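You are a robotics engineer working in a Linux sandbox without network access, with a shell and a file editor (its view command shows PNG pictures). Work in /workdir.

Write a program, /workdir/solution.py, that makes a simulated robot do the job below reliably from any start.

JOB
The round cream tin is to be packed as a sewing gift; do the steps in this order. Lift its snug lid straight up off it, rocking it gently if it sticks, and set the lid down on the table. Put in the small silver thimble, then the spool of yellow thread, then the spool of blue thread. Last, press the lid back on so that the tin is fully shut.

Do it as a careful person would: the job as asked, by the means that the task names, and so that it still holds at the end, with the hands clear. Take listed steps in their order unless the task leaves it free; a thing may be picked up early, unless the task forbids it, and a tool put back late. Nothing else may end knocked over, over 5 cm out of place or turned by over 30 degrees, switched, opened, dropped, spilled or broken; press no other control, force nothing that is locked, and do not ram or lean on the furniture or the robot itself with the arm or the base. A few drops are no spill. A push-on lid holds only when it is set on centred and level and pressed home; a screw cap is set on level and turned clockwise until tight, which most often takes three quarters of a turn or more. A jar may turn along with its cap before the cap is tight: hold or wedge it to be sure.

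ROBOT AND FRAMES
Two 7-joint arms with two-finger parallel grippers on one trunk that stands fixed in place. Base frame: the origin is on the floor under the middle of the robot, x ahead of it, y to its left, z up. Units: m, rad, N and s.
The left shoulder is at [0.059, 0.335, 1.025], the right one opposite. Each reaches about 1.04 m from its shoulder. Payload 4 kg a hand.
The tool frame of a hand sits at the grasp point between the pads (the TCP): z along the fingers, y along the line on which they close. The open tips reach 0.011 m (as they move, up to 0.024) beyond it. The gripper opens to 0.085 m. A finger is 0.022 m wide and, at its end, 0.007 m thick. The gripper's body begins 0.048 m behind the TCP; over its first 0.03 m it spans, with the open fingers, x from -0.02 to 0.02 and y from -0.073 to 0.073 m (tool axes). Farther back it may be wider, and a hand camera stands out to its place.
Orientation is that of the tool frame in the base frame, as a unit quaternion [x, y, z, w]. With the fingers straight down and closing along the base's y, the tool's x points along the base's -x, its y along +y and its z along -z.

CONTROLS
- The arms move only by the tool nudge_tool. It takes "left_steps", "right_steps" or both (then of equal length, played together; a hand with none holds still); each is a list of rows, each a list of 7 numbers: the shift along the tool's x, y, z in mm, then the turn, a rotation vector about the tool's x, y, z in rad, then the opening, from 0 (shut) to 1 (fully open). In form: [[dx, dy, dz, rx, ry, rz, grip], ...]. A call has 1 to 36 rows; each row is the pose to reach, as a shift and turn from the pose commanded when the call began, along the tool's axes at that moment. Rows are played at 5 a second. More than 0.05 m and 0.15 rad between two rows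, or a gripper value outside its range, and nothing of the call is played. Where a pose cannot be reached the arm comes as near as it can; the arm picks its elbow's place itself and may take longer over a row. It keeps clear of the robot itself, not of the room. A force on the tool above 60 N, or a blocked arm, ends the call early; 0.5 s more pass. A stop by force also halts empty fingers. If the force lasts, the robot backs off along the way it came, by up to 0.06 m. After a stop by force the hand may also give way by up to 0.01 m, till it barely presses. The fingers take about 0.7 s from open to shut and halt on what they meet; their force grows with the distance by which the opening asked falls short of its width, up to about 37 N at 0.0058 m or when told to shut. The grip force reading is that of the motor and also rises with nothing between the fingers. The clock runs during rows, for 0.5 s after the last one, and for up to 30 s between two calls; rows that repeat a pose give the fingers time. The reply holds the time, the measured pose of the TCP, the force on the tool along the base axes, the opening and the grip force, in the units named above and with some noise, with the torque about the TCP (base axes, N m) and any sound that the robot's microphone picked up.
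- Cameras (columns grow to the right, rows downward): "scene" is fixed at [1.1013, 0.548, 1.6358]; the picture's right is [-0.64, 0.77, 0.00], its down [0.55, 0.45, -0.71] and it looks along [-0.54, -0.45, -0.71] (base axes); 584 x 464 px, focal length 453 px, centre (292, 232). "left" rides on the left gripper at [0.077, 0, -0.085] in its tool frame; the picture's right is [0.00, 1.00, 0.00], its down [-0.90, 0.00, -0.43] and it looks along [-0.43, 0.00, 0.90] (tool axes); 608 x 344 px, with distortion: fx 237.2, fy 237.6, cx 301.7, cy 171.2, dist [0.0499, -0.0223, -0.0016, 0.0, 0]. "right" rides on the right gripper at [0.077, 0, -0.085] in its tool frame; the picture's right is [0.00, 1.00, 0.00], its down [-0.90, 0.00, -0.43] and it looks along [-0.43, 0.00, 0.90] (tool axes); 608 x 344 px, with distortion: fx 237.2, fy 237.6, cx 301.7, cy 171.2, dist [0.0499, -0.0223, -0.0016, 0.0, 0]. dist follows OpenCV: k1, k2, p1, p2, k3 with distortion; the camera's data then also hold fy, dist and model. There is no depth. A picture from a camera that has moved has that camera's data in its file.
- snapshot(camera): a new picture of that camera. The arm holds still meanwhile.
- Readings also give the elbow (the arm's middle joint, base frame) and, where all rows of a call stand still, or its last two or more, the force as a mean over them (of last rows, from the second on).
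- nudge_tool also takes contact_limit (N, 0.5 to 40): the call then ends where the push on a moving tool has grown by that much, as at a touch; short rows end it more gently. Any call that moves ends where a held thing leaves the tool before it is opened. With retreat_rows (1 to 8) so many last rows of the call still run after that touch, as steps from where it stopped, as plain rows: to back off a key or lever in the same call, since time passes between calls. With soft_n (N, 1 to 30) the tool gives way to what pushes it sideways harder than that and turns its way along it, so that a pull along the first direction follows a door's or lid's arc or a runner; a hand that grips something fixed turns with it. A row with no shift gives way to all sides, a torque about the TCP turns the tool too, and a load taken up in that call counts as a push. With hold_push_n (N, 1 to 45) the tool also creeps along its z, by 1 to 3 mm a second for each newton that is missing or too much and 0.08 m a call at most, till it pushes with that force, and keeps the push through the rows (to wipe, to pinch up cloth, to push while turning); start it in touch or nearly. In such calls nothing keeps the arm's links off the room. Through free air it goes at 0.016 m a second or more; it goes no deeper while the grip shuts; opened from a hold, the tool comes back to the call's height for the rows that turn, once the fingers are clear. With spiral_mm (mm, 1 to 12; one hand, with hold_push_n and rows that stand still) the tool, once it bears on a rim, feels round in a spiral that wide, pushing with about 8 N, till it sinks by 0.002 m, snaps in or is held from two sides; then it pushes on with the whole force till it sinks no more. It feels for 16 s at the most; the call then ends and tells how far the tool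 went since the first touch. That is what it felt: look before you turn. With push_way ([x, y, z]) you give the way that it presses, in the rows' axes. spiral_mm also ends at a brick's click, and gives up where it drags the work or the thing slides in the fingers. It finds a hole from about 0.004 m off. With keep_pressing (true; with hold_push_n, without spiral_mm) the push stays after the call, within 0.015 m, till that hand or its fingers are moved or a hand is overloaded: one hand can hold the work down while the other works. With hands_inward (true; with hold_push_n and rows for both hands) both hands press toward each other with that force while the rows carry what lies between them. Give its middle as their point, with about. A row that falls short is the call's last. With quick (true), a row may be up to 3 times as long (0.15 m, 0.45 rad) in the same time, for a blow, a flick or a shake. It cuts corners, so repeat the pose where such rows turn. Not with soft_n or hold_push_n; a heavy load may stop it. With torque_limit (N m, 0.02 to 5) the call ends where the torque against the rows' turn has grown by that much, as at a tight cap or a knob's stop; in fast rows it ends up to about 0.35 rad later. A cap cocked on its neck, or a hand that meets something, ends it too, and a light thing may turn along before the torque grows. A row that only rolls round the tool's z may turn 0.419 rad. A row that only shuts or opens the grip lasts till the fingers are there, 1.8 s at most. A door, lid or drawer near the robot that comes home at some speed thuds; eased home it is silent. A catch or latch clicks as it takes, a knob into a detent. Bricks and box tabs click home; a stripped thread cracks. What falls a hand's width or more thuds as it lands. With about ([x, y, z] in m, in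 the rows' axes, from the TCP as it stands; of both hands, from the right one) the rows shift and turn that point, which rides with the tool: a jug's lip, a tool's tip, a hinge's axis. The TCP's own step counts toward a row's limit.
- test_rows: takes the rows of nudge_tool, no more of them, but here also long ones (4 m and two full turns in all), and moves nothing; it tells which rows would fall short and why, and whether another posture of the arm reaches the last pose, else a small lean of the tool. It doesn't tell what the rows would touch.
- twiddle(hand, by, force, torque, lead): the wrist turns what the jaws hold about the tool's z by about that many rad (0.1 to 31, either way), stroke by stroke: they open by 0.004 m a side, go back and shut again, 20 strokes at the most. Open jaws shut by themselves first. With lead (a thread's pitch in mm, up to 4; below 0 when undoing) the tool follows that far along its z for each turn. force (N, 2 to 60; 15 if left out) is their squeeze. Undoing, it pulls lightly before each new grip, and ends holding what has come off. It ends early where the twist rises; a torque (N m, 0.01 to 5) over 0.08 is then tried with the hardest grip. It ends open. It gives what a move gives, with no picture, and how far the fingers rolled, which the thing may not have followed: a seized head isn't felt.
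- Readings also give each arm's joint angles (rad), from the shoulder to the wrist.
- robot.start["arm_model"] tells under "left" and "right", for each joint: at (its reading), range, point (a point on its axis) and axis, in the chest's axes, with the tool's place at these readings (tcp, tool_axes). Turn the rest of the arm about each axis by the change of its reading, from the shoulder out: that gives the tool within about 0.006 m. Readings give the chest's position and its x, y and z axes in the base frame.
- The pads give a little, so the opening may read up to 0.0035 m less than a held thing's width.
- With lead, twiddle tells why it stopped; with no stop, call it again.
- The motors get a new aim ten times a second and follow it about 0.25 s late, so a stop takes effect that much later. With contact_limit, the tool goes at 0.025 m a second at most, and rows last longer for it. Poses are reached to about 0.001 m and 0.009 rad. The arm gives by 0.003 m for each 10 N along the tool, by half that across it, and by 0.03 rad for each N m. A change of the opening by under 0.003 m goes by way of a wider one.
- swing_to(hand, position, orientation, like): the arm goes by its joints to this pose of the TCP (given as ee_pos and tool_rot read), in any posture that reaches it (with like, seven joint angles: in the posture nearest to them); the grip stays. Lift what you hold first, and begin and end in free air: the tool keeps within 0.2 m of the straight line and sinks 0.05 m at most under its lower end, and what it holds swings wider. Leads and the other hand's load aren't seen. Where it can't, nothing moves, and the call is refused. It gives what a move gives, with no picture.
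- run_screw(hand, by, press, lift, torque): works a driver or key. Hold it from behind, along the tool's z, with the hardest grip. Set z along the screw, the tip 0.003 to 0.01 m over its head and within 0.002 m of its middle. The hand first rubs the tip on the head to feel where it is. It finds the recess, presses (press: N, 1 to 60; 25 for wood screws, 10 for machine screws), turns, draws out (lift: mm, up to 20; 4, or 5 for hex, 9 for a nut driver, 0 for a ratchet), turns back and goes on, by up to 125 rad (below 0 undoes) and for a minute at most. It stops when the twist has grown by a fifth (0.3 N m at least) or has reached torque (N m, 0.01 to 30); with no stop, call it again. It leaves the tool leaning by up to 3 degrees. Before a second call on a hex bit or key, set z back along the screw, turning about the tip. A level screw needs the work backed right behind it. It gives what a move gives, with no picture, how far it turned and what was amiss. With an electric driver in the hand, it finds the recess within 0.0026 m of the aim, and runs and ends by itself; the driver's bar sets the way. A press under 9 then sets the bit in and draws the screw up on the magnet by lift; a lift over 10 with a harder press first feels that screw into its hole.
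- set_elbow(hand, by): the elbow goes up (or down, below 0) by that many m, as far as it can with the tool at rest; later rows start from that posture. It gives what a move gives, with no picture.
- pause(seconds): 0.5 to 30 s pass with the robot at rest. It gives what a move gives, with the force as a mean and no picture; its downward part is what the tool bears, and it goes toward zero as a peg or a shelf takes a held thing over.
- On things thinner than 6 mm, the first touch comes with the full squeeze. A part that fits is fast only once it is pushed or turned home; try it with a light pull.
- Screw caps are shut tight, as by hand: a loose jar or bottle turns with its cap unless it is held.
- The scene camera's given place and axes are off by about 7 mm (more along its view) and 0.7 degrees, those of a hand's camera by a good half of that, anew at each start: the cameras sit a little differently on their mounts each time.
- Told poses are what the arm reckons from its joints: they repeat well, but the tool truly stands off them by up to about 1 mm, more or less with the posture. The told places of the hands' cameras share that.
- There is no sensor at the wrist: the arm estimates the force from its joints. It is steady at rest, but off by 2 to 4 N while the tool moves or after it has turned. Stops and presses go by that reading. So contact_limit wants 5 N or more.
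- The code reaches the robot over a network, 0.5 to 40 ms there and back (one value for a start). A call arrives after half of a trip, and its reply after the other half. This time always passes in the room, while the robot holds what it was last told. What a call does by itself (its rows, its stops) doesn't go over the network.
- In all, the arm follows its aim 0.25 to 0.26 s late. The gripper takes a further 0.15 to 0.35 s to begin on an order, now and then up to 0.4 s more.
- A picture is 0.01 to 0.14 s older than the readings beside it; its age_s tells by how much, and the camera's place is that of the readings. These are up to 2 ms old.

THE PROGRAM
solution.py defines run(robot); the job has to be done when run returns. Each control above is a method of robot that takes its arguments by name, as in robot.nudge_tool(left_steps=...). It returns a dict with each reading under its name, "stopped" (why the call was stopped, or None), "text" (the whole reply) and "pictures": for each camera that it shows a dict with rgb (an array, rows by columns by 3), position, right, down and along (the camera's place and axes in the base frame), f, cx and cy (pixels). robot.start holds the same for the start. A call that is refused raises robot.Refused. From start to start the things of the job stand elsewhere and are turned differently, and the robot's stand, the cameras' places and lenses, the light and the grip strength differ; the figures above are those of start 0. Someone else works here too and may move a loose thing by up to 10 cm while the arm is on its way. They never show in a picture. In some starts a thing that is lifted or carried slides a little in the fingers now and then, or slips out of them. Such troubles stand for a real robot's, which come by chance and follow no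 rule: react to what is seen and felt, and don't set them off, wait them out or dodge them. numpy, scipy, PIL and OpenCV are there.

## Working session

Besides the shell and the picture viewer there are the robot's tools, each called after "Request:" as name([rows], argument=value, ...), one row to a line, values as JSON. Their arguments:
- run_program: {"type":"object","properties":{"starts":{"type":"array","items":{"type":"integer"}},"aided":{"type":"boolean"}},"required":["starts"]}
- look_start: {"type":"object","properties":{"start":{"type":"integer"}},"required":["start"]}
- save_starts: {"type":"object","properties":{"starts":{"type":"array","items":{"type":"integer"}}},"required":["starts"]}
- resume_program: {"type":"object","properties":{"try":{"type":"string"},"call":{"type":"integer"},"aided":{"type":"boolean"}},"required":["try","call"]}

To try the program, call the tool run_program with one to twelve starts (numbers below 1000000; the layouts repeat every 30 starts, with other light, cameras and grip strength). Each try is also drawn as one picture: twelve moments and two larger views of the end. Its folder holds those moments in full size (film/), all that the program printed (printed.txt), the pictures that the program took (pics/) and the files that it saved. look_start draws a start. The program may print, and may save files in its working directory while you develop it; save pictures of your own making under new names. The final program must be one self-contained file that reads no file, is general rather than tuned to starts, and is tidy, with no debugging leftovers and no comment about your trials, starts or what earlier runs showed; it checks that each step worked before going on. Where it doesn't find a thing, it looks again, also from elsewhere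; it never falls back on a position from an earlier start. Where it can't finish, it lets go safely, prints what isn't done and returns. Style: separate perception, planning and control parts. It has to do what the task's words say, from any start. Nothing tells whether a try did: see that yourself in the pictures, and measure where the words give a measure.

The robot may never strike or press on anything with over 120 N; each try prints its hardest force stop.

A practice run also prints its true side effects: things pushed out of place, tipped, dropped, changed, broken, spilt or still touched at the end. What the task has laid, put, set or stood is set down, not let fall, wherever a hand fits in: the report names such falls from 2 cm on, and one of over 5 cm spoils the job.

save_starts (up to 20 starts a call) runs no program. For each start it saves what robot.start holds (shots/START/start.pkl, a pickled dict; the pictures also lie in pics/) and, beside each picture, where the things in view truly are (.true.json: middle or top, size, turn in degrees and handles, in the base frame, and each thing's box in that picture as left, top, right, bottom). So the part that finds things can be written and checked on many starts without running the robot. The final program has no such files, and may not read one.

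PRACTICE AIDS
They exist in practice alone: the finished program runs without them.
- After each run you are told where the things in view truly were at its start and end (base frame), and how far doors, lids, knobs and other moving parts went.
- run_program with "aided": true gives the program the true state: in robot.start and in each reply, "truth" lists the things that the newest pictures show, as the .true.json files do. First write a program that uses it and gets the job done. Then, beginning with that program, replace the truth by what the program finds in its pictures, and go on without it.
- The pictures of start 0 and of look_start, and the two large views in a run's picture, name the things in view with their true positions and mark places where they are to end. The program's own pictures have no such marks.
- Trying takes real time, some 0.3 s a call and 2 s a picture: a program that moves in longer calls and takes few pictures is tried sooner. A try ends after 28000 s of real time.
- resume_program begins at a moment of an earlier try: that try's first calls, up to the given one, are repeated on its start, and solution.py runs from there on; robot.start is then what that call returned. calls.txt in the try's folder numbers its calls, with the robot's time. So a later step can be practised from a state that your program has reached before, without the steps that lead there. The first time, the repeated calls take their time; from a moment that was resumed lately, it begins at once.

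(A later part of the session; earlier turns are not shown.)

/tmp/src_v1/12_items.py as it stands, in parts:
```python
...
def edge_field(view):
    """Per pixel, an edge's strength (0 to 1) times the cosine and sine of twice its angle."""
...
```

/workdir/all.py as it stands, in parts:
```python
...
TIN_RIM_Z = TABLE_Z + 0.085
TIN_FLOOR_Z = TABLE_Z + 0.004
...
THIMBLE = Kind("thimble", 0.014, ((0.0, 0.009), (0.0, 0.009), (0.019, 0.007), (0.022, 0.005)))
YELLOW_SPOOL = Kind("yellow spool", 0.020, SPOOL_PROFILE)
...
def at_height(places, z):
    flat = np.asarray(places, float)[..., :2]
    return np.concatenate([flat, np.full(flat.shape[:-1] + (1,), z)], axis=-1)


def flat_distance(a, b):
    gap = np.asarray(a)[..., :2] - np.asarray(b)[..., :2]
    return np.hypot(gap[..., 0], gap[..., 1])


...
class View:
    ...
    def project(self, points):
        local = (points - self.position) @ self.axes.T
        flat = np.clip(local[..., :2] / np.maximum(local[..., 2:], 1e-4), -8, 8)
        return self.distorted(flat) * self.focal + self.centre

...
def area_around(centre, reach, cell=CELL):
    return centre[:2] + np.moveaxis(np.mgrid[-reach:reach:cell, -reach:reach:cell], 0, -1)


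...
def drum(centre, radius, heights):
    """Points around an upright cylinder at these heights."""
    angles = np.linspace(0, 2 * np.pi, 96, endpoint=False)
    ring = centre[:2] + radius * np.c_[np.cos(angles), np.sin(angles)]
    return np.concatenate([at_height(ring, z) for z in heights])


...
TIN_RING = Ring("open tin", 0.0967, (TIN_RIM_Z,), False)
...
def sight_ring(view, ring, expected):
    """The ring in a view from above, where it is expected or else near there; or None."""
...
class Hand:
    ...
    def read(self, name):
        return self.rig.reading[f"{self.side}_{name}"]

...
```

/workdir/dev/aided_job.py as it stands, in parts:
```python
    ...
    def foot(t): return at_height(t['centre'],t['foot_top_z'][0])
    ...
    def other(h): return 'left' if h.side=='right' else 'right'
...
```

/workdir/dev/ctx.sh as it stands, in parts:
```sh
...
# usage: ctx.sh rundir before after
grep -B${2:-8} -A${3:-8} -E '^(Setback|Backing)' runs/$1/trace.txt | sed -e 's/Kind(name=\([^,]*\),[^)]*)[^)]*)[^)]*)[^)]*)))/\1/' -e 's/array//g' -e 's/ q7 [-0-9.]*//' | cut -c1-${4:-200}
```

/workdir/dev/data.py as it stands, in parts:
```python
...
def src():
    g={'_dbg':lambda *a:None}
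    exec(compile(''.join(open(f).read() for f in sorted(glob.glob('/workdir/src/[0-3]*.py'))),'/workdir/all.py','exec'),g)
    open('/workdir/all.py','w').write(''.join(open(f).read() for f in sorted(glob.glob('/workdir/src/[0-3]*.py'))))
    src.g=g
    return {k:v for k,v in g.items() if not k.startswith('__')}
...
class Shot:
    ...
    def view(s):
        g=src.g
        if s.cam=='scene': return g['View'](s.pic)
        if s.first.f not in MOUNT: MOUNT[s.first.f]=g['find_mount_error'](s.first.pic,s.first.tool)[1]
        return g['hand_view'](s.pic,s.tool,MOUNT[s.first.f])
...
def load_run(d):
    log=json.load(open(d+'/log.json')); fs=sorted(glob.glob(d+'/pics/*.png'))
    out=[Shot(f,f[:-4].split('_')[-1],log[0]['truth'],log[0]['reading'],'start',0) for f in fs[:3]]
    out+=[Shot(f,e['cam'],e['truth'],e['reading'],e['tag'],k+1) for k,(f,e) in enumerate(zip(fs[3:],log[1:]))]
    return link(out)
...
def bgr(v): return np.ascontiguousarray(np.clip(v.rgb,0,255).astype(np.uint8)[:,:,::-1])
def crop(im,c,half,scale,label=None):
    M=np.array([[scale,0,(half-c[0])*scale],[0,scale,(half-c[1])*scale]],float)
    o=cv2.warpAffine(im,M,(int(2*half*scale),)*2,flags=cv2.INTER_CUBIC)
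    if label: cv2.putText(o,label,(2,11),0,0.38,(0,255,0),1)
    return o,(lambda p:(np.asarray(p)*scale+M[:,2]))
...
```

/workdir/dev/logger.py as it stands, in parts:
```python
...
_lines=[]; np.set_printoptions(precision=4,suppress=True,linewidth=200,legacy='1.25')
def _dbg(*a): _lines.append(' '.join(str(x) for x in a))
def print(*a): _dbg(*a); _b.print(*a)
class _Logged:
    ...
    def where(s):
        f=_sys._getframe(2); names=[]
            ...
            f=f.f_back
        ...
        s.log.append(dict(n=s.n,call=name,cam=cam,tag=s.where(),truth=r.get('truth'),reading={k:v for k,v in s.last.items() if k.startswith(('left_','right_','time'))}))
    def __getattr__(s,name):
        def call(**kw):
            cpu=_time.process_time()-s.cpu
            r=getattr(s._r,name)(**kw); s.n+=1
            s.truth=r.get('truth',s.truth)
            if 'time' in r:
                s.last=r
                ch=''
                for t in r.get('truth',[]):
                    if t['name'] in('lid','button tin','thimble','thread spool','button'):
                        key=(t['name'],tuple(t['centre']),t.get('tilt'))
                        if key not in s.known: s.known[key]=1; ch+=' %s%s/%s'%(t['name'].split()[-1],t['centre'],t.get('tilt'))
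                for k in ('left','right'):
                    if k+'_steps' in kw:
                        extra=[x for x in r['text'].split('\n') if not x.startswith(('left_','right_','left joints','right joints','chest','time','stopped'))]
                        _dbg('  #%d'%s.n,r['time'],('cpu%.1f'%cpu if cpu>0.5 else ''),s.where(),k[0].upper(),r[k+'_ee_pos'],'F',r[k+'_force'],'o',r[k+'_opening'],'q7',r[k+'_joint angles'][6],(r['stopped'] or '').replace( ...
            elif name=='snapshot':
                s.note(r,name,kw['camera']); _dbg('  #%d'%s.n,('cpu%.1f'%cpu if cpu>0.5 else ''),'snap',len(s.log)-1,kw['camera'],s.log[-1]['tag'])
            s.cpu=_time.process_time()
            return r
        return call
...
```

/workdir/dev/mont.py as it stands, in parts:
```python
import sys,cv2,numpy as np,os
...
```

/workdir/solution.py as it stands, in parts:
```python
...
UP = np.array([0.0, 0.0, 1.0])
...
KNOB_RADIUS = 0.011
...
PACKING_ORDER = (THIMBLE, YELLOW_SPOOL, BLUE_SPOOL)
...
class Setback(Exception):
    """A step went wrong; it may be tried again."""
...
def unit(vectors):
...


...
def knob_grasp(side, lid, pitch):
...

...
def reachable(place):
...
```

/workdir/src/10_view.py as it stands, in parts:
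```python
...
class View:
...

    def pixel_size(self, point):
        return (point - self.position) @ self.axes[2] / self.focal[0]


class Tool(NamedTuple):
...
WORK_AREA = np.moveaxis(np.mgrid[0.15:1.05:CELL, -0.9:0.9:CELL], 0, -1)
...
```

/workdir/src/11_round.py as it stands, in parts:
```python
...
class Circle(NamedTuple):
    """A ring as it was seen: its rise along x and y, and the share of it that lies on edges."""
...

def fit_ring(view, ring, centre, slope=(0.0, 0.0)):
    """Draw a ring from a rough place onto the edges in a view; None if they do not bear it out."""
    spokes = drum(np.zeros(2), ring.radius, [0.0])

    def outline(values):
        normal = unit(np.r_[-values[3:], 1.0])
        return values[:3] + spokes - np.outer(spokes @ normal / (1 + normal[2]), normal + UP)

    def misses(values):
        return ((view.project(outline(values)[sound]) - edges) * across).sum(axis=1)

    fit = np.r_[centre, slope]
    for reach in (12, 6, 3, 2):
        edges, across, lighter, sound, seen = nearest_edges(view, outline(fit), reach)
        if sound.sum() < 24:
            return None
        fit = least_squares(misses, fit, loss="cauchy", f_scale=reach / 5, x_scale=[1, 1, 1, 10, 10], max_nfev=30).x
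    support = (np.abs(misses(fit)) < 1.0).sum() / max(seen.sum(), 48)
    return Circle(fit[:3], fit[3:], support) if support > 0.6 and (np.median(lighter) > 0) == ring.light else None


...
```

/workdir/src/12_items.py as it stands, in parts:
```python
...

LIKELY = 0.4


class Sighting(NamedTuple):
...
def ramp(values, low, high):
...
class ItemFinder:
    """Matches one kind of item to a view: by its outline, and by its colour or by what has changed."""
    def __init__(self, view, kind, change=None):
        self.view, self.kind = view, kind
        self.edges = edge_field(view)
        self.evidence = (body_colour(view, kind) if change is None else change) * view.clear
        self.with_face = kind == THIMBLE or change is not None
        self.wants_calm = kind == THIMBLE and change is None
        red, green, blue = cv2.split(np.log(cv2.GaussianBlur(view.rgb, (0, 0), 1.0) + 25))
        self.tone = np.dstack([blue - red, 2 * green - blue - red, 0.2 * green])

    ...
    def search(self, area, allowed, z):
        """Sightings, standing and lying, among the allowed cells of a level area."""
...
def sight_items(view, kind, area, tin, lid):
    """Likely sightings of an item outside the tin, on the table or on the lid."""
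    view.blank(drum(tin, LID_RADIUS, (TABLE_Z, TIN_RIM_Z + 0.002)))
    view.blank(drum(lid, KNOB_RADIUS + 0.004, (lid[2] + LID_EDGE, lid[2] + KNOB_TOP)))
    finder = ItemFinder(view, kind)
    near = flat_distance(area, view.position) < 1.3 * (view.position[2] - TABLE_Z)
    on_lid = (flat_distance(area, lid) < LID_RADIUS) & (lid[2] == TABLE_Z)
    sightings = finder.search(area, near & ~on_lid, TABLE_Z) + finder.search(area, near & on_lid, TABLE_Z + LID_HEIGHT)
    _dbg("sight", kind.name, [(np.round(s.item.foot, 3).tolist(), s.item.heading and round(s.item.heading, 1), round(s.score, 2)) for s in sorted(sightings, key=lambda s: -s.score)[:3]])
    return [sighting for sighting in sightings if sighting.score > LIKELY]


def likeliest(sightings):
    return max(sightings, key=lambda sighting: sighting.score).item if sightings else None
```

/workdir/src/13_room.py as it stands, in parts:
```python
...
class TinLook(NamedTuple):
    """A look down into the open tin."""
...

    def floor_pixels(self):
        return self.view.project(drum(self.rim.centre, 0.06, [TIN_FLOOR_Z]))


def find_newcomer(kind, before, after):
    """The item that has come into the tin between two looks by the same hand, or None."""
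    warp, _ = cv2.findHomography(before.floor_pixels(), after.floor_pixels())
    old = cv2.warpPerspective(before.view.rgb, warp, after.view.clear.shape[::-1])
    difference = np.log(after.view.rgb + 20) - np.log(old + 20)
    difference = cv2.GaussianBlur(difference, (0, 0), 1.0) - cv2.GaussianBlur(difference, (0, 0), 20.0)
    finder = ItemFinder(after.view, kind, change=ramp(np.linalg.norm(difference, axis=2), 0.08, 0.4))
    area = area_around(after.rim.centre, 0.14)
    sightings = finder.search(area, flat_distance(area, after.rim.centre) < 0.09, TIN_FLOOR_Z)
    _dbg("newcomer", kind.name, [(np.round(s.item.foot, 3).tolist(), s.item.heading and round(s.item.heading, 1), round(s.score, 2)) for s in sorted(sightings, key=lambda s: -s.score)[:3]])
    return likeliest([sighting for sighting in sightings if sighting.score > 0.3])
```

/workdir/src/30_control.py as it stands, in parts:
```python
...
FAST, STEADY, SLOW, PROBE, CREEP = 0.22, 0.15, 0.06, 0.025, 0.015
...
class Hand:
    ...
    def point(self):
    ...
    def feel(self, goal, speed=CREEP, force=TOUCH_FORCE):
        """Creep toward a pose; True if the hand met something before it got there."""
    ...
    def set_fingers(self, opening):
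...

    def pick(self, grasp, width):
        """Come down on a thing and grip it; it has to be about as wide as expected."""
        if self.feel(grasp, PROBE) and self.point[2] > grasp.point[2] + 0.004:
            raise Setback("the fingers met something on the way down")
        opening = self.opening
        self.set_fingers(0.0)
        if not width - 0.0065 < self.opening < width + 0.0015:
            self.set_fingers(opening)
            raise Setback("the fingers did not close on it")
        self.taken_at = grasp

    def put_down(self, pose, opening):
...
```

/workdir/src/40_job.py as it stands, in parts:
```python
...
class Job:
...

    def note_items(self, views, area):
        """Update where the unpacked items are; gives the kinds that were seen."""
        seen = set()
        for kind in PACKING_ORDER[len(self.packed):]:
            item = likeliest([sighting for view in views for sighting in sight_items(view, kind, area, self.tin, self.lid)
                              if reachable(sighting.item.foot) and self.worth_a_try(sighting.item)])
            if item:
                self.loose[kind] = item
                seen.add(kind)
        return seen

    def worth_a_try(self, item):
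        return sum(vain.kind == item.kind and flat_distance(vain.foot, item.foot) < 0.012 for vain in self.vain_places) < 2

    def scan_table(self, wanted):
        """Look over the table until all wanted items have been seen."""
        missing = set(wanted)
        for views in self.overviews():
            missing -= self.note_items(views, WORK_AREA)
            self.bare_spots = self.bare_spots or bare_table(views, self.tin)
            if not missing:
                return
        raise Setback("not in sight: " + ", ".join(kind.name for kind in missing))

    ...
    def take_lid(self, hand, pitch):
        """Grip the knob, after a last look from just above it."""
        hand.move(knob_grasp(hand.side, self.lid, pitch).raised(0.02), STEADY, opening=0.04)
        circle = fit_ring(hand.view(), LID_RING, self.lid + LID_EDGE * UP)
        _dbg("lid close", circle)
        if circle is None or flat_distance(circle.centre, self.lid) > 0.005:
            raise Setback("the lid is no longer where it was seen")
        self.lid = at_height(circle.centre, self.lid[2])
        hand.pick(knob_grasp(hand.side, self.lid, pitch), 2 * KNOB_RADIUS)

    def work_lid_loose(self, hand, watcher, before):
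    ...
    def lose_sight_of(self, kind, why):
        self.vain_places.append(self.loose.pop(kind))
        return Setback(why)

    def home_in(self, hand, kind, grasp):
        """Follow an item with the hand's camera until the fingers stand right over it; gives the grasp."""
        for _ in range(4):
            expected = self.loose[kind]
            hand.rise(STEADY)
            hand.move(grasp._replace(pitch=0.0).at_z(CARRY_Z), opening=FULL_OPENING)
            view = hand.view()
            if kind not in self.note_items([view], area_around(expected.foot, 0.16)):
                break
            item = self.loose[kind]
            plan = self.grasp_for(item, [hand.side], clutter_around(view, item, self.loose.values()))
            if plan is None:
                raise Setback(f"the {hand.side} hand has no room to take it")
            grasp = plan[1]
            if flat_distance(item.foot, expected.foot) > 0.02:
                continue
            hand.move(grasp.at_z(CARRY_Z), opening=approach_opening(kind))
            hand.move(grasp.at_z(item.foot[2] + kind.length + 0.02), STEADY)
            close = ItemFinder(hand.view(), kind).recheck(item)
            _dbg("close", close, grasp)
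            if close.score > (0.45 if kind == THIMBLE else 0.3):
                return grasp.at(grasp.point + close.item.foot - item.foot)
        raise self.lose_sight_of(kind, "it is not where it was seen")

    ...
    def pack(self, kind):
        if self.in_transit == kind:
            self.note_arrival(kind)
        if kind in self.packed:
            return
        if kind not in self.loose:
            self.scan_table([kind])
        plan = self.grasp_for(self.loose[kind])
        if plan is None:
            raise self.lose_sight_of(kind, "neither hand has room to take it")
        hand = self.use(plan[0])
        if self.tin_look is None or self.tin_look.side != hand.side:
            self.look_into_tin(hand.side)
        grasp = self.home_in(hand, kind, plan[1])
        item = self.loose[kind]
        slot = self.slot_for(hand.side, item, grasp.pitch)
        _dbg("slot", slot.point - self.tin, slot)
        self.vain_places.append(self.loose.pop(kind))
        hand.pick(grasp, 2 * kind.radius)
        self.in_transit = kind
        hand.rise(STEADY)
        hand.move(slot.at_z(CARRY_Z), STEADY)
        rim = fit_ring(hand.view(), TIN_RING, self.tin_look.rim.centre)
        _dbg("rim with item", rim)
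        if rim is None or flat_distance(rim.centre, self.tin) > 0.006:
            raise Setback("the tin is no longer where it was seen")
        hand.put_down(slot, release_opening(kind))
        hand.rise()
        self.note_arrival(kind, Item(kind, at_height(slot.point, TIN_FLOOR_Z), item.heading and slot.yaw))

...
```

View /workdir/v/a.png

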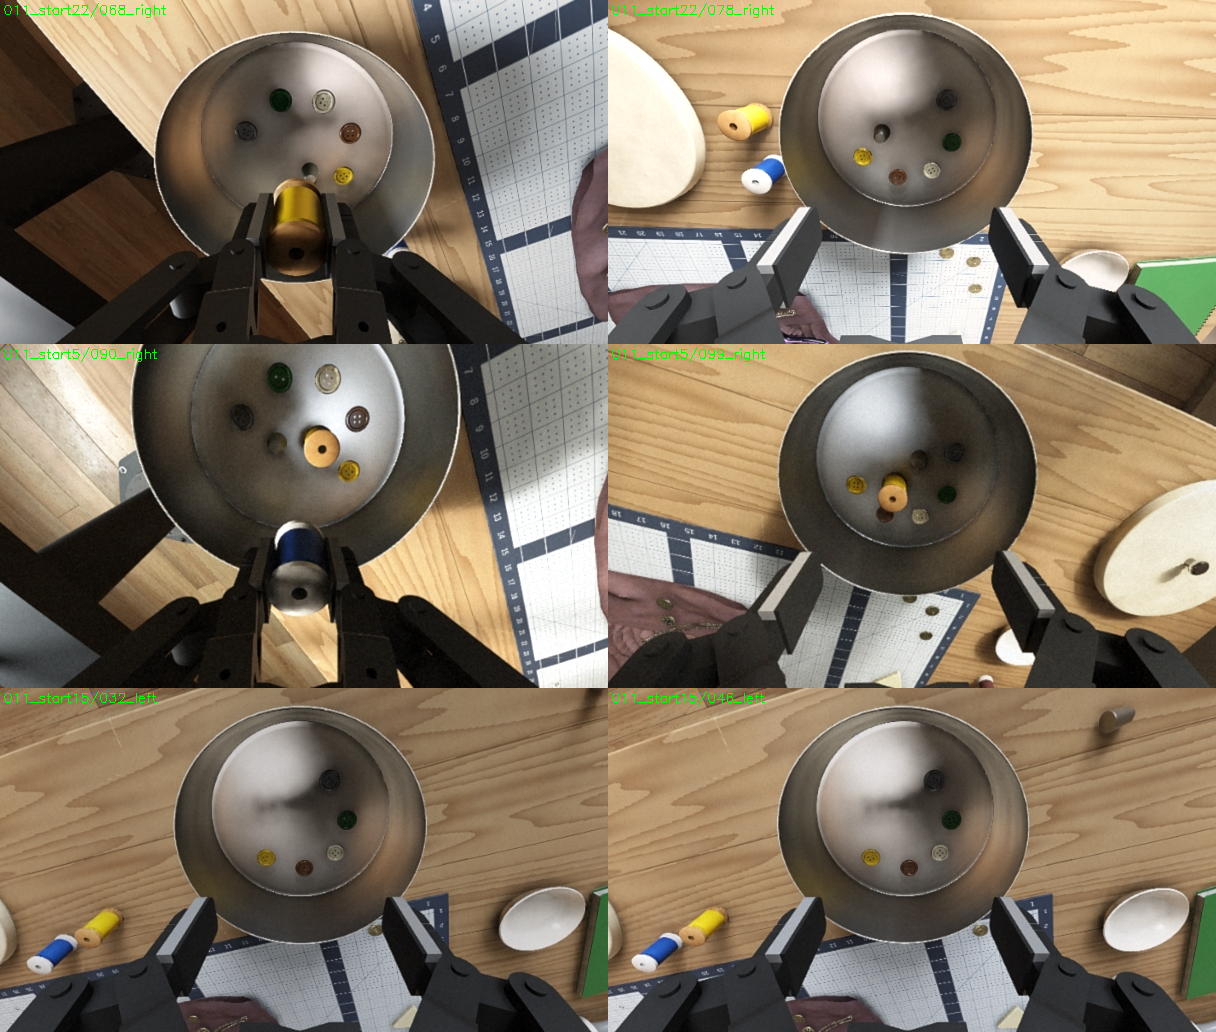

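```bash
cd /workdir; python - <<'E'
import json
l=json.load(open('runs/011_start4/log.json'))
for t in l[20]['truth']:
    if t['name'] in('thread spool','lid'): print(t)
E
grep -h "^close" runs/011*/trace.txt | sed -e "s/.*name='\([a-z ]*\)'.*score=\(....\).*/\1 \2/" | sort | tr '\n' ';'; echo; grep -h "^held lid" runs/011*/trace.txt | sed 's/.*support=....[0-9]*) //;s/.*support=1.0) //' | tr -s ' ' | tr '\n' ';'
cat > dev/t_new.py <<'E'
import sys; sys.path.insert(0,'dev')
from data import *
globals().update(src())
rows=[]
for d in sorted(sum([glob.glob('runs/%s*'%a) for a in sys.argv[1:]],[])):
    last={}
    for s in load_run(d):
        if 'look_into_tin' not in s.tag or not s.T('button tin'): continue
        tin=np.array(s.T('button tin')[0]['centre']); v=s.view
        rim=sight_ring(v,TIN_RING,at_height(tin,TIN_RIM_Z))
        if rim is None: print('no rim',s.name); continue
        look=TinLook(s.cam,v,rim)
        inside={n:[t['centre'] for t in s.T(n) if flat_distance(t['centre'],tin)<0.095] for n in('thimble','thread spool')}
        if s.cam in last:
            b,bi=last[s.cam]
            for kind in (THIMBLE,YELLOW_SPOOL):
                n='thimble' if kind==THIMBLE else 'thread spool'
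                new=[c for c in inside[n] if all(flat_distance(c,o)>0.01 for o in bi[n])]
                if kind==THIMBLE and len(inside['thread spool'])>len(bi['thread spool']): continue
                got=[]; src.g['_dbg']=lambda *a:got.extend(a[2]) if a[0]=='newcomer' else None
                find_newcomer(kind,b,look)
                T=max([g.score for g in got if new and flat_distance(g.item.foot,new[0])<0.01],default=0) if new else None
                F=max([g.score for g in got if not new or flat_distance(g.item.foot,new[0])>0.035],default=0)
                rows.append((kind.name,T,F,s.name))
        last[s.cam]=(look,inside)
for k in('thimble','yellow spool'):
    print(k,'true',[(round(float(r[1]),2),r[3]) for r in sorted([r for r in rows if r[0]==k and r[1] is not None],key=lambda r:r[1])[:6]])
    print(k,'false',[(round(float(r[2]),2),r[3]) for r in sorted([r for r in rows if r[0]==k],key=lambda r:-r[2])[:6]])
E
python - <<'E'
import re
p='/workdir/src/13_room.py'; s=open(p).read()
i=s.index('def find_newcomer')
s=s[:i]+'''def find_newcomer(kind, before, after):
    """The item that has come into the tin between two looks by the same hand, or None."""
    warp, _ = cv2.findHomography(before.floor_pixels(), after.floor_pixels())
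    old = cv2.warpPerspective(before.view.rgb, warp, after.view.clear.shape[::-1])
    old, new = (cv2.GaussianBlur(np.log(image + 20), (0, 0), 1.0) for image in (old, after.view.rgb))
    old += cv2.GaussianBlur(new - old, (0, 0), 20.0)
    leeway = np.ones((3, 3), np.uint8)
    difference = new - np.clip(new, cv2.erode(old, leeway), cv2.dilate(old, leeway))
    finder = ItemFinder(after.view, kind, change=ramp(np.linalg.norm(difference, axis=2), 0.05, 0.25))
    area = area_around(after.rim.centre, 0.14)
    sightings = finder.search(area, flat_distance(area, after.rim.centre) < 0.09, TIN_FLOOR_Z)
    _dbg("newcomer", kind, sightings)
    return likeliest([sighting for sighting in sightings if sighting.score > 0.3])
'''
open(p,'w').write(s)
p='/workdir/src/12_items.py'; s=open(p).read()
s=s.replace('''        self.edges = edge_field(view)
''','''        self.edges = edge_field(view)
        if change is not None:
            self.edges *= cv2.dilate(cv2.blur(change, (5, 5)), np.ones((9, 9), np.uint8))[..., None]
''')
open(p,'w').write(s)
E
python dev/t_new.py 010 011
```

```text
{'name': 'thread spool', 'centre': [0.658, -0.246, 0.794], 'size': [0.028, 0.028, 0.043], 'yaw': -135.0, 'tilt': 90, 'foot_top_z': [0.778, 0.81]}
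{'name': 'thread spool', 'centre': [0.63, -0.207, 0.801], 'size': [0.028, 0.028, 0.043], 'yaw': -83.0, 'tilt': 0, 'foot_top_z': [0.78, 0.823]}
{'name': 'lid', 'centre': [0.636, 0.268, 0.797], 'size': [0.202, 0.202, 0.034], 'yaw': -68.0, 'tilt': 0, 'foot_top_z': [0.78, 0.814], 'handles': [[0.636, 0.268, 0.809]]}
blue spool 0.55;blue spool 1.01;blue spool 1.05;blue spool 1.08;blue spool 1.15;blue spool 1.16;blue spool 1.18;blue spool 1.19;blue spool 1.21;blue spool 1.22;thimble 0.51;thimble 0.60;thimble 0.65;thimble 0.77;thimble 0.80;thimble 0.80;thimble 0.80;thimble 0.90;thimble 0.91;thimble 0.92;yellow spool 0.07;yellow spool 0.17;yellow spool 0.64;yellow spool 0.74;yellow spool 0.91;yellow spool 0.97;yellow spool 1.01;yellow spool 1.01;yellow spool 1.02;yellow spool 1.02;yellow spool 1.02;yellow spool 1.04;yellow spool 1.07;yellow spool 1.07;yellow spool 1.08;
[ 0.4597 -0.754 ] [ 0.2205 1.3363 -33.259 ];[ 0.5255 -0.7023] [ -0.1402 0.1941 -22.4598];[0.5767 0.1099] [ -0.6192 0.1681 -35.3845];[ 0.5121 -0.0082] [ -0.2098 0.3498 -21.9982];[ 1.0846 -0.8294] [ -1.5706 -0.5417 -37.5774];[ 0.7178 -0.374 ] [ 0.5219 0.0872 -21.9202];[ 0.8453 -0.0531] [ 0.7696 -0.0284 -35.3311];[ 0.8652 -0.108 ] [ -0.2888 0.2239 -22.0786];[ 0.8234 -0.2525] [ 0.1522 -0.6594 -34.1508];[ 0.621 -0.2592] [ -0.1177 0.5701 -22.4667];[1.3497 1.2871] [ -0.1952 0.0852 -35.0039];[1.348 1.3046] [ 0.4218 -0.402 -21.5809];[ 0.9301 -0.3867] [ -0.3132 0.7538 -36.3162];[ 0.8954 -0.3487] [ 0.3049 0.8528 -22.5305];[ 0.9166 -0.3492] [ -0.1464 -0.0596 -21.6435];[ 0.7898 -0.5735] [ -0.2745 0.4464 -36.0171];[ 0.8412 -0.5634] [ -0.29 -0.8674 -22.5013];[ 0.8255 -0.5205] [ 0.648 0.6193 -21.516 ];[ 0.8557 -0.5591] [ 0.1573 -0.244 -22.5019];[ 0.2532 -0.601 ] [ 1.5662 0.388 -34.1688];[ 0.2363 -0.5369] [ -0.3748 0.5305 -22.5012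];thimble true [(0.68, '011_23/050_left'), (0.72, '011_5/053_left'), (0.74, '011_16/052_left'), (0.88, '011_26/050_left'), (0.92, '011_22/052_left'), (0.93, '011_4/053_left')]
thimble false [(0.4, '011_22/078_right'), (0.38, '011_26/050_left'), (0.36, '011_16/122_right'), (0.36, '011_21/053_left'), (0.34, '011_34/052_left'), (0.31, '011_15/046_left')]
yellow spool true [(0.59, '011_23/106_right'), (0.74, '011_26/094_right'), (0.78, '011_34/103_left'), (0.78, '011_23/110_left'), (0.8, '011_26/098_left'), (0.82, '011_22/097_right')]
yellow spool false [(1.03, '011_17/101_left'), (0.9, '011_34/103_left'), (0.63, '011_26/098_left'), (0.42, '011_17/052_left'), (0.41, '011_22/052_left'), (0.4, '011_34/052_left')]
```

```bash
cd /workdir; python - <<'E'
p='/workdir/src/13_room.py'; s=open(p).read()
s=s.replace('''
    def floor_pixels(self):
        return self.view.project(drum(self.rim.centre, 0.06, [TIN_FLOOR_Z]))
''','')
s=s.replace('''    warp, _ = cv2.findHomography(before.floor_pixels(), after.floor_pixels())
''','''    floor, shift = drum(after.rim.centre, 0.06, [TIN_FLOOR_Z]), at_height(after.rim.centre - before.rim.centre, 0)
    old_floor = floor - shift if np.linalg.norm(shift) > 0.003 else floor
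    warp, _ = cv2.findHomography(before.view.project(old_floor), after.view.project(floor))
''')
open(p,'w').write(s)
E
python dev/t_new.py 010 011; grep -B3 -A3 -h -E "^close.*score=0.(5[0-9]|6|0)" runs/011*/trace.txt | sed -e 's/Kind(name=\([^,]*\),[^)]*)[^)]*)[^)]*)[^)]*)))/\1/' -e 's/array//g' -e 's/ q7 [-0-9.]*//' | grep -v snap| cut -c1-150; grep -E -l "^close.*score=0.(5[0-9]|6|0)" runs/011*/trace.txt
```

```text
thimble true [(0.68, '011_23/050_left'), (0.72, '011_5/053_left'), (0.75, '011_16/052_left'), (0.87, '011_26/050_left'), (0.92, '011_22/052_left'), (0.93, '011_4/053_left')]
thimble false [(0.4, '011_22/078_right'), (0.38, '011_26/050_left'), (0.37, '011_16/122_right'), (0.36, '011_21/053_left'), (0.33, '011_22/052_left'), (0.32, '011_15/046_left')]
yellow spool true [(0.6, '011_23/106_right'), (0.74, '011_26/094_right'), (0.77, '011_34/103_left'), (0.78, '011_23/110_left'), (0.8, '011_26/098_left'), (0.82, '011_5/078_right')]
yellow spool false [(1.03, '011_17/101_left'), (0.89, '011_34/103_left'), (0.63, '011_26/098_left'), (0.43, '011_34/052_left'), (0.42, '011_17/052_left'), (0.41, '011_22/052_left')]
  #47 83.4 cpu0.9 move<home_in<pack R [0.5457, -0.1122, 0.9308] F [1.7, -0.5, 1.6] o 0.0481   
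  #48 85.1  move<home_in<pack R [0.5453, -0.1125, 0.8561] F [3.1, -0.9, 1.0] o 0.0481    spool[0.602, -0.181, 0.801]/0
close Sighting(item=Item(kind='yellow spool', foot=([ 0.5457, -0.1076,  0.78  ]), heading=None), score=0.07023168928168962) Pose(point=([ 0.546 , -0.1
  #50 86.9  move<rise<home_in R [0.5455, -0.112, 0.9311] F [3.2, -1.0, 0.4] o 0.0481   
  #51 88.8  move<home_in<pack R [0.5455, -0.112, 0.9311] F [3.2, -1.3, 0.6] o 0.0848   
--
  #71 127.5 cpu0.8 move<home_in<pack R [0.7025, -0.1883, 0.9308] F [0.1, 1.2, -1.4] o 0.0481   
  #72 129.2  move<home_in<pack R [0.7022, -0.188, 0.8557] F [1.2, 0.9, -0.4] o 0.0481   
close Sighting(item=Item(kind='blue spool', foot=([ 0.7017, -0.187 ,  0.78  ]), heading=3.141592653589793), score=0.5565644428895055) Pose(point=([ 0.
slot [-0.027 -0.036  0.018] Pose(point=([0.4635, 0.013 , 0.798 ]), yaw=-2.1709911280914325, pitch=0.0)
  #74 131.8  feel<pick<pack R [0.7016, -0.1874, 0.8076] F [-0.3, -0.4, -0.3] o 0.0481   
  #75 133.4  set_fingers<pick<pack R [0.7016, -0.1874, 0.808] F [-0.4, -0.4, -0.3] o 0.0   
--
  #28 48.3 cpu1.1 move<home_in<pack L [0.7513, 0.4046, 0.9316] F [-1.3, 0.6, 5.3] o 0.0383   
  #29 50.3  move<home_in<pack L [0.7523, 0.4043, 0.8363] F [-2.6, 0.2, 4.0] o 0.0383   
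close Sighting(item=Item(kind='thimble', foot=([0.7519, 0.4004, 0.78  ]), heading=None), score=0.6078870592999246) Pose(point=([0.7519, 0.4016, 0.7954
slot [-0.018   0.      0.0194] Pose(point=([ 0.6732, -0.0505,  0.7994]), yaw=2.8445274994399194, pitch=-0.24434609527920614)
  #31 52.3  feel<pick<pack L [0.7525, 0.4029, 0.8097] F [1.0, -0.3, 1.3] o 0.0383   
  #32 53.6  set_fingers<pick<pack L [0.7525, 0.4029, 0.8097] F [0.9, -0.4, 0.9] o 0.0168    thimble[0.753, 0.4, 0.791]/0
--
  #28 48.3 cpu1.4 move<home_in<pack L [0.7424, 0.1402, 0.9313] F [-1.5, 2.8, 0.8] o 0.0384   
  #29 50.2  move<home_in<pack L [0.7423, 0.1404, 0.836] F [0.1, 0.1, 1.9] o 0.0384   
close Sighting(item=Item(kind='thimble', foot=([0.7446, 0.1403, 0.78  ]), heading=None), score=0.6524106533520704) Pose(point=([0.7449, 0.1403, 0.7943
slot [-0.027  -0.009   0.0183] Pose(point=([ 0.6134, -0.0101,  0.7983]), yaw=0.23044545570666342, pitch=0.12217304763960307)
  #31 52.1  feel<pick<pack L [0.7419, 0.1404, 0.8077] F [-0.4, 0.8, -0.6] o 0.0384   
  #32 53.4  set_fingers<pick<pack L [0.7419, 0.1405, 0.8078] F [0.0, 0.1, -1.3] o 0.0172    thimble[0.744, 0.14, 0.791]/1
--
  #29 46.7 cpu1.2 move<home_in<pack L [0.678, 0.2525, 0.9306] F [1.4, 1.2, 1.6] o 0.038   
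  #30 48.6  move<home_in<pack L [0.6776, 0.2525, 0.8353] F [1.9, 1.2, 2.4] o 0.038   
close Sighting(item=Item(kind='thimble', foot=([0.6761, 0.2531, 0.78  ]), heading=None), score=0.5135115551580831) Pose(point=([0.6779, 0.2528, 0.794 
slot [-0.018  0.009  0.018] Pose(point=([0.6218, 0.0579, 0.798 ]), yaw=1.9008925174491877, pitch=0.0)
  #32 50.5  feel<pick<pack L [0.6759, 0.2525, 0.8075] F [-0.6, 0.6, -0.3] o 0.038   
  #33 51.8  set_fingers<pick<pack L [0.6759, 0.2525, 0.8075] F [-0.5, 0.7, -0.3] o 0.0171    thimble[0.676, 0.252, 0.791]/1
--
  #48 82.0  move<home_in<pack R [0.5913, -0.348, 0.9305] F [0.7, -0.7, 0.0] o 0.0484   
  #49 83.7  move<home_in<pack R [0.5907, -0.348, 0.8561] F [-0.5, -1.8, 1.5] o 0.0484   
close Sighting(item=Item(kind='yellow spool', foot=([ 0.5946, -0.3474,  0.78  ]), heading=None), score=0.6445994306691321) Pose(point=([ 0.5919, -0.34
slot [ 0.018 -0.009  0.024] Pose(point=([0.6582, 0.0391, 0.804 ]), yaw=-0.4907643610385011, pitch=0.0)
  #51 86.2  feel<pick<pack R [0.5934, -0.3482, 0.8134] F [1.7, -0.3, -1.5] o 0.0481   
  #52 88.0  set_fingers<pick<pack R [0.5935, -0.3482, 0.8139] F [0.8, 0.9, -1.4] o 0.0273    spool[0.594, -0.347, 0.802]/0
runs/011_start16/trace.txt
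runs/011_start21/trace.txt
runs/011_start34/trace.txt
runs/011_start5/trace.txt
```

```bash
cd /workdir; cat > /tmp/a.py <<'E'
import sys; sys.path.insert(0,'dev')
from data import *
globals().update(src())
tiles=[]
IF=ItemFinder
class Spy(IF):
    def __init__(s,*a,**k): IF.__init__(s,*a,**k); Spy.last=s
src.g['ItemFinder']=Spy
for d,name in (('22','078'),('15','046'),('23','050'),('5','053'),('16','052')):
    last={}
    for s in load_run('runs/011_start'+d):
        if 'look_into_tin' not in s.tag: continue
        tin=np.array(s.T('button tin')[0]['centre']); v=s.view
        look=TinLook(s.cam,v,sight_ring(v,TIN_RING,at_height(tin,TIN_RIM_Z)))
        if name in s.name:
            find_newcomer(THIMBLE,last[s.cam],look); c=v.project(at_height(tin,TIN_FLOOR_Z))
            tiles.append(np.vstack([crop(im,c,100,1.3,s.name)[0] for im in (bgr(last[s.cam].view),bgr(v),cv2.cvtColor((255*Spy.last.evidence).astype(np.uint8),8))]))
        last[s.cam]=look
cv2.imwrite('v/a.png',np.hstack(tiles))
E
python /tmp/a.py
```

```text
(no output)
```

View /workdir/v/a.png

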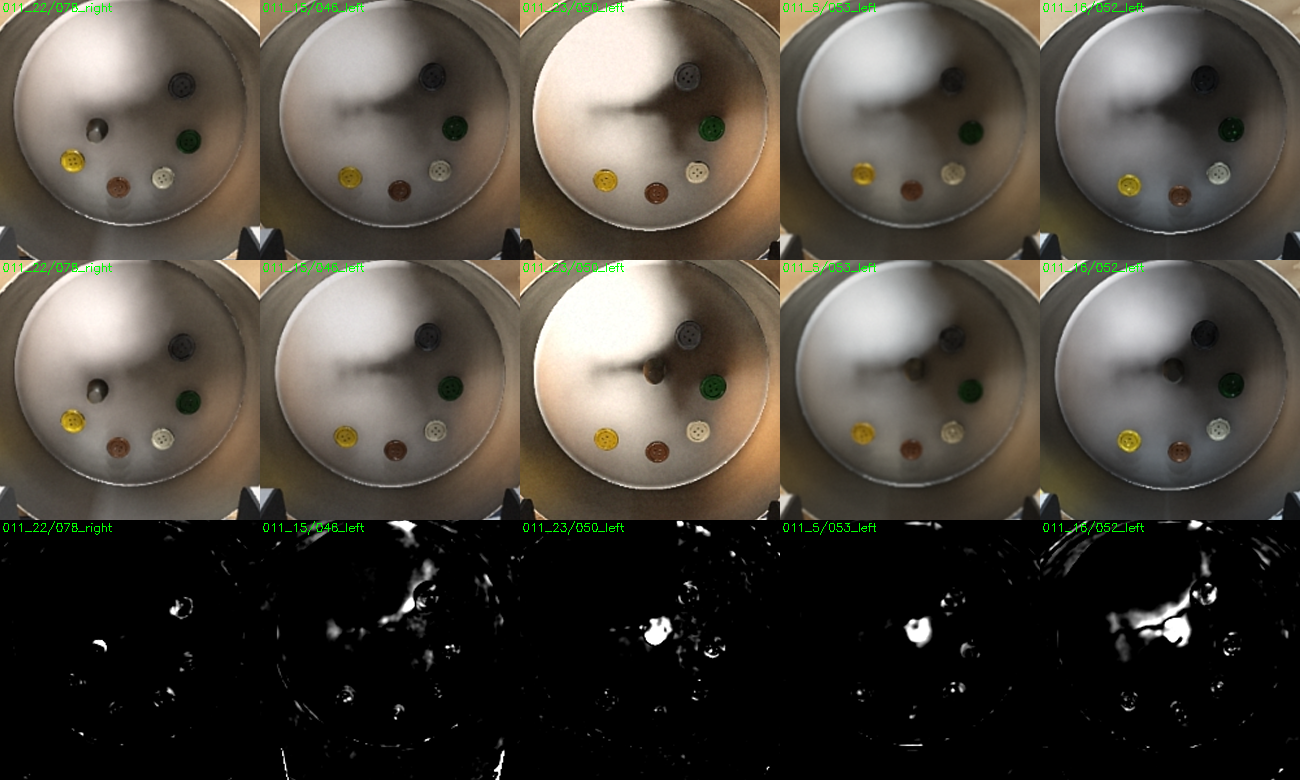

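```bash
cd /workdir; python - <<'E'
p='/workdir/src/13_room.py'; s=open(p).read()
s=s.replace('''    finder = ItemFinder(after.view, kind, change=ramp(np.linalg.norm(difference, axis=2), 0.05, 0.25))
''','''    solid = cv2.morphologyEx(cv2.medianBlur(np.linalg.norm(difference, axis=2), 5), cv2.MORPH_OPEN, np.ones((6, 6)))
    finder = ItemFinder(after.view, kind, change=ramp(solid, 0.04, 0.2))
''')
open(p,'w').write(s)
E
sed -i 's/                if kind==THIMBLE and len/                if len(new)>1 or (kind!=THIMBLE and len(inside["thimble"])>len(bi["thimble"])): continue\n&/' dev/t_new.py; python dev/t_new.py 010 011; sed -i 's/np.ones((6, 6))/np.ones((7, 7))/' src/13_room.py;  python dev/t_new.py 010 011
```

```text
thimble true [(0.64, '011_5/053_left'), (0.64, '011_23/050_left'), (0.72, '011_16/052_left'), (0.73, '011_26/050_left'), (0.86, '011_4/053_left'), (0.88, '010_2/052_left')]
thimble false [(0.33, '011_15/046_left'), (0.27, '011_22/052_left'), (0.13, '011_26/050_left'), (0.08, '011_4/071_right'), (0.08, '011_16/052_left'), (0.07, '011_21/053_left')]
yellow spool true [(0.52, '011_23/106_right'), (0.7, '011_26/094_right'), (0.73, '010_2/077_right'), (0.76, '011_34/099_right'), (0.79, '011_15/070_right'), (0.82, '011_22/097_right')]
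yellow spool false [(0.36, '011_16/120_right'), (0.33, '011_21/098_right'), (0.32, '011_22/097_right'), (0.3, '011_17/078_right'), (0.27, '011_16/086_right'), (0.21, '011_26/074_right')]
thimble true [(0.7, '011_5/053_left'), (0.73, '011_23/050_left'), (0.8, '011_26/050_left'), (0.83, '011_16/052_left'), (0.94, '010_2/052_left'), (0.94, '011_4/053_left')]
thimble false [(0.25, '011_22/052_left'), (0.22, '011_15/046_left'), (0.07, '011_16/052_left'), (0.06, '011_4/071_right'), (0.06, '011_21/053_left'), (0.06, '011_26/050_left')]
yellow spool true [(0.52, '011_23/106_right'), (0.7, '011_26/094_right'), (0.74, '010_2/077_right'), (0.78, '011_22/097_right'), (0.8, '011_5/078_right'), (0.8, '011_15/070_right')]
yellow spool false [(0.34, '011_21/098_right'), (0.33, '011_22/097_right'), (0.33, '011_16/120_right'), (0.32, '011_17/078_right'), (0.2, '011_21/077_right'), (0.19, '011_23/106_right')]
```

```bash
cd /workdir; python - <<'E'
def sub(p,*pairs):
    p='/workdir/'+p; s=open(p).read()
    for a,b in pairs:
        assert s.count(a)==1,(p,a,s.count(a)); s=s.replace(a,b)
    open(p,'w').write(s)
open('/workdir/dev/ed.py','w').write('''def sub(p,*pairs):
    p='/workdir/'+p; s=open(p).read()
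    for a,b in pairs:
        assert s.count(a)==1,(p,a,s.count(a)); s=s.replace(a,b)
    open(p,'w').write(s)
def swap(p,first,next_,text):
    p='/workdir/'+p; s=open(p).read(); assert s.count(first)==1,(first,s.count(first))
    i=s.index(first); j=s.index(next_,i+1) if next_ else len(s)
    open(p,'w').write(s[:i]+text+s[j:])
''')
sub('src/13_room.py',('sighting.score > 0.3])','sighting.score > LIKELY])'))
sub('src/10_view.py',('''
    def pixel_size(self, point):
        return (point - self.position) @ self.axes[2] / self.focal[0]
''',''))
s=open('/workdir/src/12_items.py').read(); i=s.index('    _dbg("sight"'); j=s.index('\n',i)
open('/workdir/src/12_items.py','w').write(s[:i]+'    _dbg("sight", kind, sightings)'+s[j:])
sub('src/12_items.py',('''    return [sighting for sighting in sightings if sighting.score > LIKELY]
''','''    return sightings
'''),('"""Likely sightings of an item outside','"""Sightings of an item outside'),('LIKELY = 0.4\n','FAINT, LIKELY, CLEAR, SURE = 0.3, 0.4, 0.55, 0.7\n'))
sub('src/40_job.py',('''    def note_items(self, views, area):
        """Update where the unpacked items are; gives the kinds that were seen."""
        seen = set()
        for kind in PACKING_ORDER[len(self.packed):]:
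            item = likeliest([sighting for view in views for sighting in sight_items(view, kind, area, self.tin, self.lid)
                              if reachable(sighting.item.foot) and self.worth_a_try(sighting.item)])
''','''    def note_items(self, views, area, wanted):
        """Update where the unpacked items are; gives the kinds that were seen."""
        seen = set()
        for kind in PACKING_ORDER[len(self.packed):]:
            least = SURE if kind not in wanted else LIKELY if kind == THIMBLE else CLEAR
            sightings = [self.weighed(sighting) for view in views
                         for sighting in sight_items(view, kind, area, self.tin, self.lid)
                         if reachable(sighting.item.foot)]
            item = likeliest(sightings, least)
'''),('''    def worth_a_try(self, item):
        return sum(vain.kind == item.kind and flat_distance(vain.foot, item.foot) < 0.012 for vain in self.vain_places) < 2
''','''    def weighed(self, sighting):
        """A sighting counts for more where the item was seen last, and for less where it was sought in vain."""
        item = sighting.item
        agreeing, vain = (sum(other.kind == item.kind and flat_distance(other.foot, item.foot) < 0.012 for other in others)
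                          for others in (self.loose.values(), self.vain_places))
        return Sighting(item, sighting.score + 0.1 * (agreeing - vain))
'''),('self.note_items(views, WORK_AREA)','self.note_items(views, WORK_AREA, missing)'),
('area_around(expected.foot, 0.16))','area_around(expected.foot, 0.16), [kind])'),
('close.score > (0.45 if kind == THIMBLE else 0.3)','close.score > FAINT'),
('_dbg("close", close, grasp)','_dbg("close", kind, [close], np.degrees(grasp[1:]))'),
('_dbg("slot", slot.point - self.tin, slot)','_dbg("slot", slot.point - self.tin, np.degrees(slot[1:]))'),
('''        self.vain_places.append(self.loose.pop(kind))
        hand.pick(grasp, 2 * kind.radius)
        self.in_transit = kind
''','''        if not hand.pick(grasp, kind.radius - 0.001, 2 * kind.radius):
            raise self.lose_sight_of(kind, "the fingers did not close on it")
        del self.loose[kind]
        self.in_transit = kind
'''),
('''        hand.pick(knob_grasp(hand.side, self.lid, pitch), 2 * KNOB_RADIUS)
''','''        if not hand.pick(knob_grasp(hand.side, self.lid, pitch), 1.4 * KNOB_RADIUS, 2 * KNOB_RADIUS):
            raise Setback("the fingers did not close on the knob")
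'''),
('rim = fit_ring(hand.view(), TIN_RING, self.tin_look.rim.centre)','rim = fit_ring(hand.view(), TIN_RING, self.tin_look.rim.centre, level=True)'),
)
sub('src/12_items.py',('''def likeliest(sightings):
    return max(sightings, key=lambda sighting: sighting.score).item if sightings else None
''','''def likeliest(sightings, least):
    return max(sightings + [Sighting(None, least)], key=lambda sighting: sighting.score).item
'''))
sub('src/13_room.py',('likeliest([sighting for sighting in sightings if sighting.score > LIKELY])','likeliest(sightings, LIKELY)'))
sub('src/30_control.py',('''    def pick(self, grasp, width):
        """Come down on a thing and grip it; it has to be about as wide as expected."""
        if self.feel(grasp, PROBE) and self.point[2] > grasp.point[2] + 0.004:
            raise Setback("the fingers met something on the way down")
        opening = self.opening
        self.set_fingers(0.0)
        if not width - 0.0065 < self.opening < width + 0.0015:
            self.set_fingers(opening)
            raise Setback("the fingers did not close on it")
        self.taken_at = grasp
''','''    def pick(self, grasp, narrowest, widest):
        """Come down on a thing and grip it; True if the fingers then hold something of its width."""
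        if self.feel(grasp, PROBE) and self.point[2] > grasp.point[2] + 0.004:
            return False
        opening = self.opening
        self.set_fingers(0.0)
        if not narrowest < self.opening < widest + 0.0015:
            self.set_fingers(opening)
            return False
        self.taken_at = grasp
        return True
'''))
sub('src/11_round.py',('def fit_ring(view, ring, centre, slope=(0.0, 0.0)):','def fit_ring(view, ring, centre, slope=(0.0, 0.0), level=False):'),
('''        normal = unit(np.r_[-values[3:], 1.0])
''','''        normal = UP if level else unit(np.r_[-values[3:], 1.0])
'''),
('''    return Circle(fit[:3], fit[3:], support) if support > 0.6 and (np.median(lighter) > 0) == ring.light else None
''','''    genuine = np.median(lighter) > 0 if ring.light else abs(fit[2] - ring.heights[0]) < 0.012
    return Circle(fit[:3], fit[3:], support) if support > 0.6 and genuine else None
'''))
sub('dev/logger.py',("def _dbg(*a): _lines.append(' '.join(str(x) for x in a))",'''def _fmt(x):
    if isinstance(x,Kind): return x.name
    if isinstance(x,Circle): return 'c%s s%s sup%.2f'%(np.round(x.centre,4).tolist(),np.round(x.slope,3).tolist(),x.support)
    if isinstance(x,list) and x and isinstance(x[0],Sighting):
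        out=[]
        for s in sorted(x,key=lambda s:-s.score):
            if all(flat_distance(s.item.foot,o.item.foot)>0.02 for o in out): out.append(s)
        return ' '.join('%s%s=%.2f'%(np.round(s.item.foot[:2],3).tolist(),'' if s.item.heading is None else 'L%.1f'%s.item.heading,s.score) for s in out[:2])
    return str(x)
def _dbg(*a): _lines.append(' '.join(_fmt(x) for x in a))
_INJECT={}
'''),
("            r=getattr(s._r,name)(**kw); s.n+=1\n",'''            r=s.inject(name,kw) or getattr(s._r,name)(**kw); s.n+=1
'''),
("    def __getattr__(s,name):",'''    def inject(s,name,kw):
        w=s.where()
        if name!='nudge_tool' or w not in _INJECT: return None
        if 'rng' not in s.__dict__: s.rng=np.random.default_rng(int(abs(sum(s.start['pictures']['scene']['position']))*1e4)+_INJECT.get('seed',0)); s.count={}
        s.count[w]=s.count.get(w,0)+1
        if s.count[w] not in _INJECT[w]: return None
        key=[k for k in kw if k.endswith('_steps')][0]; rows=[list(r) for r in kw[key]]
        far=np.array([np.linalg.norm(r[:3]) for r in rows]); d=s.rng.uniform(*_INJECT.get('lid' if 'lid' in w else 'item',(0,200)))
        goal=d if 'set_lid_aside' in w else far[-1]-d
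        k=int(np.argmin(np.abs(far-goal)))
        rows=rows[:k+1]+[list(rows[k])]*3
        for r in rows[max(k-int(s.rng.integers(0,3)),0):]: r[6]=0.7
        _dbg('INJECT drop at',round(d))
        s._r.nudge_tool(**{key:rows[:36]}); s.n+=1
        r=dict(s._r.nudge_tool(**{key:[[0,0,0,0,0,0,0.0]]})); r['stopped']='the held thing left the tool'
        return r
    def __getattr__(s,name):'''))
E
cat > dev/build.sh <<'E'
cd /workdir
if [ "$1" = final ]; then cat src/*.py | grep -v '^ *_dbg(' > solution.py; else cat src/*.py dev/logger.py > solution.py; [ -n "$1" ] && echo "_INJECT=$1" >> solution.py; fi
python -m py_compile solution.py && wc -l solution.py
E
sh dev/build.sh "{'move<carry_lid<set_lid_aside':[1]}
TRIES=2
PACKING_ORDER=PACKING_ORDER
Job.pack=lambda s,k:None
Job.close_tin=lambda s:None
_look=Job.look_at_lid
def _more(s,side=None):
    if s.lid[2]==TIN_RIM_Z:
        h=s.use(side); h.move(peering_pose(side,s.lid).raised(0.04),opening=FULL_OPENING); h.view(); h.move(peering_pose(side,s.lid).raised(0.08)); h.view(); next(s.overviews()); s.rig.picture('scene'); raise Setback('stop')
    _look(s,side)
Job.look_at_lid=_more"
```

```text
1524 solution.py
```

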